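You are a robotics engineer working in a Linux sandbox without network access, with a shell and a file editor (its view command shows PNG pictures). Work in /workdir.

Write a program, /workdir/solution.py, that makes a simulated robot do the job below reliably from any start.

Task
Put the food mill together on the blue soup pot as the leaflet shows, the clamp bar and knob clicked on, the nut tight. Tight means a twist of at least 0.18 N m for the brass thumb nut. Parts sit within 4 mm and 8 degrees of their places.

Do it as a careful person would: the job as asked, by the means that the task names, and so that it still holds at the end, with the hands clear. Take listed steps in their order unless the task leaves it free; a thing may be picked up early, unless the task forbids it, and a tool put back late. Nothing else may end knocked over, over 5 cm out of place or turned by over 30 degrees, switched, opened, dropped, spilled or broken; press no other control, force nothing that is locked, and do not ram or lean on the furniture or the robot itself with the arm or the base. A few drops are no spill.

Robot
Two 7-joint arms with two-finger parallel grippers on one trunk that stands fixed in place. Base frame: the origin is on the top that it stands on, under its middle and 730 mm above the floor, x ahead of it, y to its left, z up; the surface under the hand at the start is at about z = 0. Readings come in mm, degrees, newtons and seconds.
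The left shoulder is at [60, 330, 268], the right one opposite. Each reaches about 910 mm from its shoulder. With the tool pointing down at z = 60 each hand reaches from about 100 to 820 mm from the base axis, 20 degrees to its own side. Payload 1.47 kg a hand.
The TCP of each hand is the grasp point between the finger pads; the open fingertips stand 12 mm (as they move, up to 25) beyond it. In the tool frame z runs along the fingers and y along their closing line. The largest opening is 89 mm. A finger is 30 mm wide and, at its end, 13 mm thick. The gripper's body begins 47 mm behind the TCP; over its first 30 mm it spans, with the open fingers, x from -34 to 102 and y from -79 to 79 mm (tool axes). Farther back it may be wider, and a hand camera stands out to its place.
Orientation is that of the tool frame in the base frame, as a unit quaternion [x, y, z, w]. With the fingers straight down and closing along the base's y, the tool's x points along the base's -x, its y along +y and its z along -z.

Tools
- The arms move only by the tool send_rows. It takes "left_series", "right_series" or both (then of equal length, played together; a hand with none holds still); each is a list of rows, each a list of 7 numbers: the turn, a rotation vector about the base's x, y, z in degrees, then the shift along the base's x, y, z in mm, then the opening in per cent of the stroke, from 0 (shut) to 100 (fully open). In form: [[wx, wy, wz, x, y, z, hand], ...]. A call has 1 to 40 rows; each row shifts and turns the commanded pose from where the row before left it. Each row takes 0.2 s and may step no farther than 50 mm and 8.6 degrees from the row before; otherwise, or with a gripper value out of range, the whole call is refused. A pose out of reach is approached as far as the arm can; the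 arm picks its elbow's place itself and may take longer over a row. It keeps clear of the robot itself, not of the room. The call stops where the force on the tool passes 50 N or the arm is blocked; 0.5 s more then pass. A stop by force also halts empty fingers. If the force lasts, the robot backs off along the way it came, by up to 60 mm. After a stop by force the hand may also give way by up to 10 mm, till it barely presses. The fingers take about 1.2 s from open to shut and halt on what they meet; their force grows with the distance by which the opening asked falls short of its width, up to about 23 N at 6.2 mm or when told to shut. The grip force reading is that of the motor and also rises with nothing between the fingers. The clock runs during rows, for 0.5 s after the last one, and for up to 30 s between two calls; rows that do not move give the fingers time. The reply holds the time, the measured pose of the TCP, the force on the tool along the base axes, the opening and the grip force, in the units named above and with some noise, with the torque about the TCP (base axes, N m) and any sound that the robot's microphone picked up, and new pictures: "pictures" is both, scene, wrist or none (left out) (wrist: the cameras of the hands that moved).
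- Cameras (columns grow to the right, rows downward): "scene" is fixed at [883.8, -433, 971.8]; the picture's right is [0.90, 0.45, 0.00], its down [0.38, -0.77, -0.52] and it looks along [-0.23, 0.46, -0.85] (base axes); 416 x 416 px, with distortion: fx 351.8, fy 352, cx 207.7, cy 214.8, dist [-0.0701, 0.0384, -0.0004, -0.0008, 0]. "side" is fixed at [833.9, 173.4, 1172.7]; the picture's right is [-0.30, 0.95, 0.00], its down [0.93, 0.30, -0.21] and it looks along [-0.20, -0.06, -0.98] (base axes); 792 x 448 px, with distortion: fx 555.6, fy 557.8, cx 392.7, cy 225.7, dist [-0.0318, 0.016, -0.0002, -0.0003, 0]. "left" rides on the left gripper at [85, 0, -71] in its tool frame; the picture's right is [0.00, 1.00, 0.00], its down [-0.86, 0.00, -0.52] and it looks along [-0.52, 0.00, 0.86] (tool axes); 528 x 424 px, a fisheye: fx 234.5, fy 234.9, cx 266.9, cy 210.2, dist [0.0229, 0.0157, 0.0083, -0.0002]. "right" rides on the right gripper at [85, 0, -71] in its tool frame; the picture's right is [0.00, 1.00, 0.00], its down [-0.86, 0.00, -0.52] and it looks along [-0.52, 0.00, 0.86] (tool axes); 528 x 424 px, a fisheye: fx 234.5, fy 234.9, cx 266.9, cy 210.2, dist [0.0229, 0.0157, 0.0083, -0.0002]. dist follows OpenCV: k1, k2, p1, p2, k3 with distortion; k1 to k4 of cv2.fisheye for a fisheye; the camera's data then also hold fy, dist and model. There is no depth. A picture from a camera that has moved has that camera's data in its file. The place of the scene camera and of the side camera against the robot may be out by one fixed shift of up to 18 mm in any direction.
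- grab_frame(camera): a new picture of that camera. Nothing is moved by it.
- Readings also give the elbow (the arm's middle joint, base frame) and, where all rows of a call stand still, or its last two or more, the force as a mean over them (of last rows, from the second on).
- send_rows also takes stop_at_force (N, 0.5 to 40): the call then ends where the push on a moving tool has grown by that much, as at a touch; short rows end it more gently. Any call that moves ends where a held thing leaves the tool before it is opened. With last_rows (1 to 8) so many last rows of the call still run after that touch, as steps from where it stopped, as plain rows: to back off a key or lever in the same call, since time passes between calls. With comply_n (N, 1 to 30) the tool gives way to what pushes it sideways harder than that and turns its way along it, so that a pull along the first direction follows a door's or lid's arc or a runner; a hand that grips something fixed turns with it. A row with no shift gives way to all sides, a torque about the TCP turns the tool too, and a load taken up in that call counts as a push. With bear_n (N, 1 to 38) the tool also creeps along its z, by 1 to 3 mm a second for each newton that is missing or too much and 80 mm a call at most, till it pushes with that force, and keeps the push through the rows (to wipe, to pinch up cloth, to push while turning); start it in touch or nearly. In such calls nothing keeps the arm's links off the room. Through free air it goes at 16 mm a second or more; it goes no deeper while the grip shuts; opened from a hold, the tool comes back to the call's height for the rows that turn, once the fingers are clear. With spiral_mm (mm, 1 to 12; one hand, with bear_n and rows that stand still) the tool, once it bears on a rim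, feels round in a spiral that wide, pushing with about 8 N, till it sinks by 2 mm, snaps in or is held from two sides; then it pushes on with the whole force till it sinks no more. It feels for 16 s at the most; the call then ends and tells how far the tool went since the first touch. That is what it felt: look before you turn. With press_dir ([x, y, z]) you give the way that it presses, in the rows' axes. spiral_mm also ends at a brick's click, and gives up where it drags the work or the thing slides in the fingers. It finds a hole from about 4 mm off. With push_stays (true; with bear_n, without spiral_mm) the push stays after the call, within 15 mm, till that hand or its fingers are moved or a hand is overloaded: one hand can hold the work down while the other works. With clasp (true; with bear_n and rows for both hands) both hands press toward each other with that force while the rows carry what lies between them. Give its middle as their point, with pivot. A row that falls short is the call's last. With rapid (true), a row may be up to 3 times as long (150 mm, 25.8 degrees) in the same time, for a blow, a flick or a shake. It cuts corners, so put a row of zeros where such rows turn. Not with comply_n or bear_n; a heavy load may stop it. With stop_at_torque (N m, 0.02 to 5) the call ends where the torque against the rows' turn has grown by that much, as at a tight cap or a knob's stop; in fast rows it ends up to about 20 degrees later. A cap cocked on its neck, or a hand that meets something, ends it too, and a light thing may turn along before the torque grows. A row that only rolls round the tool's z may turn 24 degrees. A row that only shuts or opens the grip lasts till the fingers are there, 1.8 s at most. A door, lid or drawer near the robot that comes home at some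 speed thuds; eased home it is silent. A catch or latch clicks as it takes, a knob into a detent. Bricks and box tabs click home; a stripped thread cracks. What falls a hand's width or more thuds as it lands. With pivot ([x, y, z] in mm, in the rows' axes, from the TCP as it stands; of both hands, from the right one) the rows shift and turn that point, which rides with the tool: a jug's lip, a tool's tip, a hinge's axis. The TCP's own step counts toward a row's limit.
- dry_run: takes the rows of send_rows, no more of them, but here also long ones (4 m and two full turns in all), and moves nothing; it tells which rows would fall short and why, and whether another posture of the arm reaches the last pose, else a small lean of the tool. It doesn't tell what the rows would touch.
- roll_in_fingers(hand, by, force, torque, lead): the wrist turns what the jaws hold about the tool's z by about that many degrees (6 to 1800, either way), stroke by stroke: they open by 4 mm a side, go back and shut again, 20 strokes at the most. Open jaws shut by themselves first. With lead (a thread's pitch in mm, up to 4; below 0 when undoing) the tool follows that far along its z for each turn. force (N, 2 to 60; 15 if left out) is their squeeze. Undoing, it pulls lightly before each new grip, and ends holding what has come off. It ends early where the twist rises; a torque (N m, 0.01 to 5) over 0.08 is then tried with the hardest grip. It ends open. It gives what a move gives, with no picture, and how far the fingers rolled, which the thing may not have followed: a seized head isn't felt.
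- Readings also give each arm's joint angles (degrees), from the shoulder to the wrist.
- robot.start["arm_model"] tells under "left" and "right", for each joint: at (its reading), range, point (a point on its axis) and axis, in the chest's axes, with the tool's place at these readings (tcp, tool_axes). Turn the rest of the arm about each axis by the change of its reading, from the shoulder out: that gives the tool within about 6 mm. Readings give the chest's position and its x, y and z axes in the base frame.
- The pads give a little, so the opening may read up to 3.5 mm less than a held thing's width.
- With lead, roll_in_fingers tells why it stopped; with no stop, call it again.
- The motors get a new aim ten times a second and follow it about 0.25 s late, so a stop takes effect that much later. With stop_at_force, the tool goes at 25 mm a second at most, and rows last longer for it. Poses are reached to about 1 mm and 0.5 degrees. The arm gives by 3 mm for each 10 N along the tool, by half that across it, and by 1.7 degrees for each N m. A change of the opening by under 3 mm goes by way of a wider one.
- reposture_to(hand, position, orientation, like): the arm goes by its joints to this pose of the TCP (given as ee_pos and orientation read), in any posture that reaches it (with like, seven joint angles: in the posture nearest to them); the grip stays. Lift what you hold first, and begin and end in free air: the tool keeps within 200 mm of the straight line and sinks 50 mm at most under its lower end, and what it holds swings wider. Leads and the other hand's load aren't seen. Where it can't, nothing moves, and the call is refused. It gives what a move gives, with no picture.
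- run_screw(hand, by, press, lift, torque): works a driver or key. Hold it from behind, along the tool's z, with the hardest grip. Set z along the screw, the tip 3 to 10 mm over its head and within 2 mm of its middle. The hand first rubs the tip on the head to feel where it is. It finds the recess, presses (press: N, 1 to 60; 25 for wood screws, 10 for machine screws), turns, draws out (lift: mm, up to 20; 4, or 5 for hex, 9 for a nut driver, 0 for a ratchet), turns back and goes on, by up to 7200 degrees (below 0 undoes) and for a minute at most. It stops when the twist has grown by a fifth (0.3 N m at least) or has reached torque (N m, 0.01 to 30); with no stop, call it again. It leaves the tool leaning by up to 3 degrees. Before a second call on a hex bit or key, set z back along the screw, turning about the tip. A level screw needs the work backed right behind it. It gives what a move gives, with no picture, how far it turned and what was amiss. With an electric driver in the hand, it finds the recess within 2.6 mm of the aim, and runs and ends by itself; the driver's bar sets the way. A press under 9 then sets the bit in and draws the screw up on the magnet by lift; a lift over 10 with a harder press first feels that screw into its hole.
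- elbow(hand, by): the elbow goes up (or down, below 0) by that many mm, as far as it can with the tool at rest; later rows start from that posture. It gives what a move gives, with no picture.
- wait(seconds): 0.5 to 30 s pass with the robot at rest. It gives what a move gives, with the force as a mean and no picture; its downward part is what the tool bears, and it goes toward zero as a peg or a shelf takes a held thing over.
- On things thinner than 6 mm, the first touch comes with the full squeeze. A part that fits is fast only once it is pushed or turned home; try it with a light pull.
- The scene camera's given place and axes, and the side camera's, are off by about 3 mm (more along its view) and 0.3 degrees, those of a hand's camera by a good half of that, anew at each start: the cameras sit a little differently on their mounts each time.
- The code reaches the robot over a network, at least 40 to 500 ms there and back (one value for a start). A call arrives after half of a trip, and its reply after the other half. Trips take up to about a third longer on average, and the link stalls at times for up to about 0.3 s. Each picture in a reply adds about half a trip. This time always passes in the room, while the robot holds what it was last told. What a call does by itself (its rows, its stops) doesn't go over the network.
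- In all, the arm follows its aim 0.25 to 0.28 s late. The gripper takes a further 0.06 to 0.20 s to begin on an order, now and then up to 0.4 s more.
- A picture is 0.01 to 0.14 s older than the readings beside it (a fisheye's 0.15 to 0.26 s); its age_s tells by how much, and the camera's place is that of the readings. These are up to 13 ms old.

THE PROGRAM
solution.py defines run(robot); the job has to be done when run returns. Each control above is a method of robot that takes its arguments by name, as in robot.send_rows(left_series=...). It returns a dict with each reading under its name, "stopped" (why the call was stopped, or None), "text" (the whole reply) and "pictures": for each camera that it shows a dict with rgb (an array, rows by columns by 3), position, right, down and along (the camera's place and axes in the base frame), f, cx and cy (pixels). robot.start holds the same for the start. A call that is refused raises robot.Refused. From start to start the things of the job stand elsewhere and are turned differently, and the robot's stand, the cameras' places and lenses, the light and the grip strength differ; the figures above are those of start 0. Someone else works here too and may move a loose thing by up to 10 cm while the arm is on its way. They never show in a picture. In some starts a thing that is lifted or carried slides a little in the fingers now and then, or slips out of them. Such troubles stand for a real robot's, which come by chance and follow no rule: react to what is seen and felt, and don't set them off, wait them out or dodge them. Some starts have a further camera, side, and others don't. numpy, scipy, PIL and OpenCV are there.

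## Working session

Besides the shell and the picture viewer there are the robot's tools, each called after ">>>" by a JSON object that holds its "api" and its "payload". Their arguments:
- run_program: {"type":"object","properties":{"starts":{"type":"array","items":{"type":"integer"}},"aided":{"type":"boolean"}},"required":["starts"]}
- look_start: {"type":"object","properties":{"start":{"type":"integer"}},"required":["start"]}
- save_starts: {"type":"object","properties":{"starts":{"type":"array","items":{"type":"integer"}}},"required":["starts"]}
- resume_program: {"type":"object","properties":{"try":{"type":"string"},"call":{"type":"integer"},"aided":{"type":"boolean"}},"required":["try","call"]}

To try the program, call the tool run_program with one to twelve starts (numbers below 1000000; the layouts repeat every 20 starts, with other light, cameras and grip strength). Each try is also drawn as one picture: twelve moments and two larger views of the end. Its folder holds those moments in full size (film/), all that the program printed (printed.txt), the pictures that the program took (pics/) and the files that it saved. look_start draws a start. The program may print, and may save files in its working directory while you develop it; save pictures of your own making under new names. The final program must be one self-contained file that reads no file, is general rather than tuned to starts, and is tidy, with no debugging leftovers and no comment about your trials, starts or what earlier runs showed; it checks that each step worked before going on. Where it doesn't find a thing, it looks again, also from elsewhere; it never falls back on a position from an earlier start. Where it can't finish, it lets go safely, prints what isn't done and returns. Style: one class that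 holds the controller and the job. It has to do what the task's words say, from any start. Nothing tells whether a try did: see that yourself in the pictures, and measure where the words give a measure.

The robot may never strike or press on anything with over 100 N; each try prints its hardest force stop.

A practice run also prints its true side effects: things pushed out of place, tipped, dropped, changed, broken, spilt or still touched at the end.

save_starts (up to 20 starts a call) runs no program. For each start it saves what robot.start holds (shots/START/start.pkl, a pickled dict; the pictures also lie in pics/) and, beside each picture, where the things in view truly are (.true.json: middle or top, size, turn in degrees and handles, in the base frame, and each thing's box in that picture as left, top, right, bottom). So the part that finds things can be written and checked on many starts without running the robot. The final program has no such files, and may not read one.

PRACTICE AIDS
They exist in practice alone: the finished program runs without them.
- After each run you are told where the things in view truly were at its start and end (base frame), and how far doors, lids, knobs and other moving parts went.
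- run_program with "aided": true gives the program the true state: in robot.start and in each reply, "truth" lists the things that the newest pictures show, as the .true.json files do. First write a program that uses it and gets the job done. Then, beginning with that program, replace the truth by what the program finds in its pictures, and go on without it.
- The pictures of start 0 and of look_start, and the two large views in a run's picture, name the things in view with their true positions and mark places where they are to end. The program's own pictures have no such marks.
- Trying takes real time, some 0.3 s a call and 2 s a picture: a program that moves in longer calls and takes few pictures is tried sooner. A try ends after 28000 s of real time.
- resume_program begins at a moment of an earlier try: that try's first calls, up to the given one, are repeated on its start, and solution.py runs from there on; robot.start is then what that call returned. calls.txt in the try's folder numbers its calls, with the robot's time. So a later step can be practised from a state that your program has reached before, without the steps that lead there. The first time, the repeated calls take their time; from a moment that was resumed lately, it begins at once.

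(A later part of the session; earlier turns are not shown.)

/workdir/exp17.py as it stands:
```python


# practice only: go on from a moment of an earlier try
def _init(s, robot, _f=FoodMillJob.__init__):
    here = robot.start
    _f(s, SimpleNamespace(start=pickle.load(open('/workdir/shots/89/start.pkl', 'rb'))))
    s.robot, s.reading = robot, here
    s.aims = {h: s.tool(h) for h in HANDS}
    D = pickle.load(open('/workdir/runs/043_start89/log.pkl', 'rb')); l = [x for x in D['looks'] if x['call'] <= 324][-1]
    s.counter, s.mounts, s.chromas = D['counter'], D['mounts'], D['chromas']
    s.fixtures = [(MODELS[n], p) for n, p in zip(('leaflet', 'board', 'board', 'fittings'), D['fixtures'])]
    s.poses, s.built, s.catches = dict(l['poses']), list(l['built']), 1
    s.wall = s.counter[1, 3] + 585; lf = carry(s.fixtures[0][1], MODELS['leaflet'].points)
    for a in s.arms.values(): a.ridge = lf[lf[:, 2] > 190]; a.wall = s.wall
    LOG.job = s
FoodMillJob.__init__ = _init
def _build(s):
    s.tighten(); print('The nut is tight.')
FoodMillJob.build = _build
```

>>> {"api": "run_program", "payload": {"starts": [96,97,100,101,102]}}

```text
start 96: the program ran to its end; ended at 906 s after 441 calls; force stops 0; side effects: none; picture: runs/046_start96/film.png
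truly, at the start (base frame, mm): enamel soup pot middle [504.0, 54.0, 45.0], turned -94.0 degrees; mill hopper middle [491.0, -271.0, 44.0], turned -6.0 degrees; sieve disc middle [523.0, 467.0, 22.0], turned 92.0 degrees; mill paddle middle [336.0, 496.0, 58.0], turned 0.0 degrees; coil spring middle [642.0, -51.0, 15.0], turned -107.0 degrees; crank arm middle [718.0, -32.0, 15.0], turned -95.0 degrees; clamp bar middle [610.0, 275.0, 20.0], turned -30.0 degrees; brass thumb nut middle [366.0, 140.0, 8.0], turned -140.0 degrees; crank knob middle [543.0, -448.0, 19.0], turned -141.0 degrees; beech board middle [509.0, 390.0, 15.0], turned 88.0 degrees; leaflet middle [229.0, 141.0, 133.0], turned 92.0 degrees; beech board middle [538.0, -260.0, 5.0], turned 82.0 degrees
truly, at the end (base frame, mm): enamel soup pot middle [504.0, 54.0, 45.0], turned -94.0 degrees; mill hopper middle [545.0, 53.0, 105.0], turned -1.0 degrees; sieve disc middle [505.0, 53.0, 87.0], turned 98.0 degrees; mill paddle middle [504.0, 54.0, 133.0], turned -93.0 degrees; coil spring middle [504.0, 54.0, 124.0], turned -111.0 degrees; crank arm middle [504.0, 23.0, 180.0], turned -89.0 degrees; clamp bar middle [505.0, 53.0, 147.0], turned -1.0 degrees; brass thumb nut middle [504.0, 54.0, 187.0], turned 106.0 degrees; crank knob middle [505.0, -8.0, 189.0], turned -130.0 degrees; beech board middle [509.0, 390.0, 15.0], turned 88.0 degrees; beech board middle [538.0, -260.0, 5.0], turned 82.0 degrees
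The hopper is on.
The disc is on.
The paddle is on.
The spring is on.
The bar is on.
The crank is on.
The nut is on.
The nut is tight.
The knob is on.
The food mill is put together.

start 97: the program ran to its end; ended at 972 s after 464 calls; force stops 0; side effects: none; picture: runs/046_start97/film.png
truly, at the start (base frame, mm): enamel soup pot middle [583.0, -75.0, 45.0], turned 6.0 degrees; mill hopper middle [551.0, -495.0, 44.0], turned -93.0 degrees; sieve disc middle [468.0, 126.0, 22.0], turned -114.0 degrees; mill paddle middle [427.0, 278.0, 65.0], turned -89.0 degrees; coil spring middle [706.0, -478.0, 15.0], turned 41.0 degrees; crank arm middle [685.0, 142.0, 24.0], turned -4.0 degrees; clamp bar middle [603.0, 341.0, 25.0], turned -34.0 degrees; brass thumb nut middle [371.0, -122.0, 8.0], turned -128.0 degrees; crank knob middle [684.0, 52.0, 19.0], turned -106.0 degrees; leaflet middle [225.0, -2.0, 133.0], turned 90.0 degrees; beech board middle [519.0, -367.0, 5.0], turned 87.0 degrees; beech board middle [547.0, 265.0, 15.0], turned 98.0 degrees
truly, at the end (base frame, mm): enamel soup pot middle [583.0, -75.0, 45.0], turned 6.0 degrees; mill hopper middle [544.0, -63.0, 105.0], turned 163.0 degrees; sieve disc middle [583.0, -75.0, 87.0], turned -112.0 degrees; mill paddle middle [582.0, -76.0, 133.0], turned 70.0 degrees; coil spring middle [581.0, -77.0, 124.0], turned 40.0 degrees; crank arm middle [590.0, -47.0, 180.0], turned 74.0 degrees; clamp bar middle [583.0, -75.0, 147.0], turned -18.0 degrees; brass thumb nut middle [582.0, -76.0, 187.0], turned 141.0 degrees; crank knob middle [599.0, -17.0, 189.0], turned -92.0 degrees; beech board middle [519.0, -367.0, 5.0], turned 87.0 degrees; beech board middle [547.0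, 265.0, 15.0], turned 98.0 degrees
The hopper is on.
The disc is on.
The paddle is on.
The spring is on.
The bar is on.
The crank is on.
The nut is on.
The nut is tight.
The knob is on.
The food mill is put together.

start 100: the program ran to its end; ended at 1106 s after 497 calls; force stops 0; side effects: none; picture: runs/046_start100/film.png
truly, at the start (base frame, mm): enamel soup pot middle [458.0, 177.0, 45.0], turned -172.0 degrees; mill hopper middle [485.0, -151.0, 44.0], turned -90.0 degrees; sieve disc middle [481.0, 386.0, 22.0], turned 71.0 degrees; mill paddle middle [370.0, 564.0, 62.0], turned 105.0 degrees; coil spring middle [626.0, -343.0, 15.0], turned 176.0 degrees; crank arm middle [642.0, 536.0, 28.0], turned -97.0 degrees; clamp bar middle [633.0, 271.0, 20.0], turned 109.0 degrees; brass thumb nut middle [690.0, 133.0, 8.0], turned -134.0 degrees; crank knob middle [601.0, -241.0, 28.0], turned 142.0 degrees; beech board middle [530.0, -140.0, 5.0], turned 90.0 degrees; leaflet middle [221.0, 256.0, 133.0], turned 91.0 degrees
truly, at the end (base frame, mm): enamel soup pot middle [458.0, 177.0, 45.0], turned -172.0 degrees; mill hopper middle [500.0, 176.0, 105.0], turned -1.0 degrees; sieve disc middle [459.0, 177.0, 87.0], turned 87.0 degrees; mill paddle middle [459.0, 177.0, 133.0], turned -94.0 degrees; coil spring middle [459.0, 178.0, 124.0], turned 163.0 degrees; crank arm middle [460.0, 147.0, 180.0], turned -88.0 degrees; clamp bar middle [459.0, 177.0, 147.0], turned 179.0 degrees; brass thumb nut middle [459.0, 177.0, 187.0], turned 106.0 degrees; crank knob middle [461.0, 115.0, 189.0], turned 148.0 degrees; beech board middle [530.0, -140.0, 5.0], turned 90.0 degrees; beech board middle [522.0, 462.0, 15.0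], turned 86.0 degrees
The hopper is on.
The disc slipped out of the fingers.
The disc is on.
The paddle is on.
The spring is on.
The bar is on.
The crank is on.
The nut is on.
The nut is tight.
The knob is on.
The food mill is put together.

start 101: the program ran to its end; ended at 1124 s after 513 calls; force stops 0; side effects: none; picture: runs/046_start101/film.png
truly, at the start (base frame, mm): enamel soup pot middle [527.0, -1.0, 45.0], turned 68.0 degrees; mill hopper middle [483.0, -320.0, 44.0], turned -87.0 degrees; sieve disc middle [439.0, 201.0, 22.0], turned 88.0 degrees; mill paddle middle [422.0, 342.0, 66.0], turned 66.0 degrees; coil spring middle [676.0, -98.0, 15.0], turned -125.0 degrees; crank arm middle [627.0, 216.0, 24.0], turned -136.0 degrees; clamp bar middle [536.0, 330.0, 25.0], turned 88.0 degrees; brass thumb nut middle [679.0, -375.0, 14.0], turned -86.0 degrees; crank knob middle [697.0, -252.0, 13.0], turned 86.0 degrees; beech board middle [528.0, -308.0, 5.0], turned 93.0 degrees; beech board middle [506.0, 274.0, 15.0], turned 88.0 degrees; leaflet middle [202.0, 28.0, 133.0], turned 94.0 degrees
truly, at the end (base frame, mm): enamel soup pot middle [527.0, -1.0, 45.0], turned 68.0 degrees; mill hopper middle [487.0, -11.0, 105.0], turned -166.0 degrees; sieve disc middle [526.0, -2.0, 87.0], turned 82.0 degrees; mill paddle middle [526.0, -2.0, 133.0], turned 100.0 degrees; coil spring middle [527.0, -3.0, 124.0], turned -131.0 degrees; crank arm middle [518.0, 27.0, 180.0], turned 105.0 degrees; clamp bar middle [526.0, -1.0, 147.0], turned -166.0 degrees; brass thumb nut middle [526.0, -2.0, 187.0], turned 155.0 degrees; crank knob middle [510.0, 58.0, 189.0], turned 47.0 degrees; beech board middle [528.0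, -308.0, 5.0], turned 93.0 degrees; beech board middle [506.0, 274.0, 15.0], turned 88.0 degrees
The hopper is on.
The disc slipped out of the fingers.
The disc is on.
The paddle is on.
The spring is on.
The bar is on.
The crank is on.
The nut is on.
The nut is tight.
The knob is on.
The food mill is put together.

start 102: the program ran to its end; ended at 1028 s after 436 calls; force stops 0; side effects: none; picture: runs/046_start102/film.png
truly, at the start (base frame, mm): enamel soup pot middle [498.0, -75.0, 45.0], turned 96.0 degrees; mill hopper middle [469.0, -352.0, 44.0], turned -96.0 degrees; sieve disc middle [535.0, 110.0, 22.0], turned -156.0 degrees; mill paddle middle [410.0, 339.0, 66.0], turned 59.0 degrees; coil spring middle [647.0, -301.0, 24.0], turned -159.0 degrees; crank arm middle [679.0, 8.0, 15.0], turned -153.0 degrees; clamp bar middle [642.0, 345.0, 20.0], turned 3.0 degrees; brass thumb nut middle [651.0, -461.0, 14.0], turned -100.0 degrees; crank knob middle [628.0, -91.0, 19.0], turned -161.0 degrees; leaflet middle [204.0, -51.0, 133.0], turned 95.0 degrees; beech board middle [515.0, -347.0, 5.0], turned 84.0 degrees; beech board middle [533.0, 253.0, 15.0], turned 91.0 degrees
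truly, at the end (base frame, mm): enamel soup pot middle [498.0, -75.0, 45.0], turned 96.0 degrees; mill hopper middle [457.0, -85.0, 105.0], turned -166.0 degrees; sieve disc middle [497.0, -75.0, 87.0], turned -165.0 degrees; mill paddle middle [498.0, -76.0, 133.0], turned 101.0 degrees; coil spring middle [498.0, -76.0, 124.0], turned -165.0 degrees; crank arm middle [489.0, -46.0, 180.0], turned 106.0 degrees; clamp bar middle [497.0, -75.0, 147.0], turned 14.0 degrees; brass thumb nut middle [498.0, -76.0, 187.0], turned 156.0 degrees; crank knob middle [480.0, -16.0, 189.0], turned -146.0 degrees; beech board middle [515.0, -347.0, 5.0], turned 84.0 degrees; beech board middle [533.0, 253.0, 15.0], turned 91.0 degrees
The hopper is on.
The disc is on.
The paddle is on.
The spring is on.
The bar is on.
The crank is on.
The nut is on.
The nut is tight.
The knob is on.
The food mill is put together.
```

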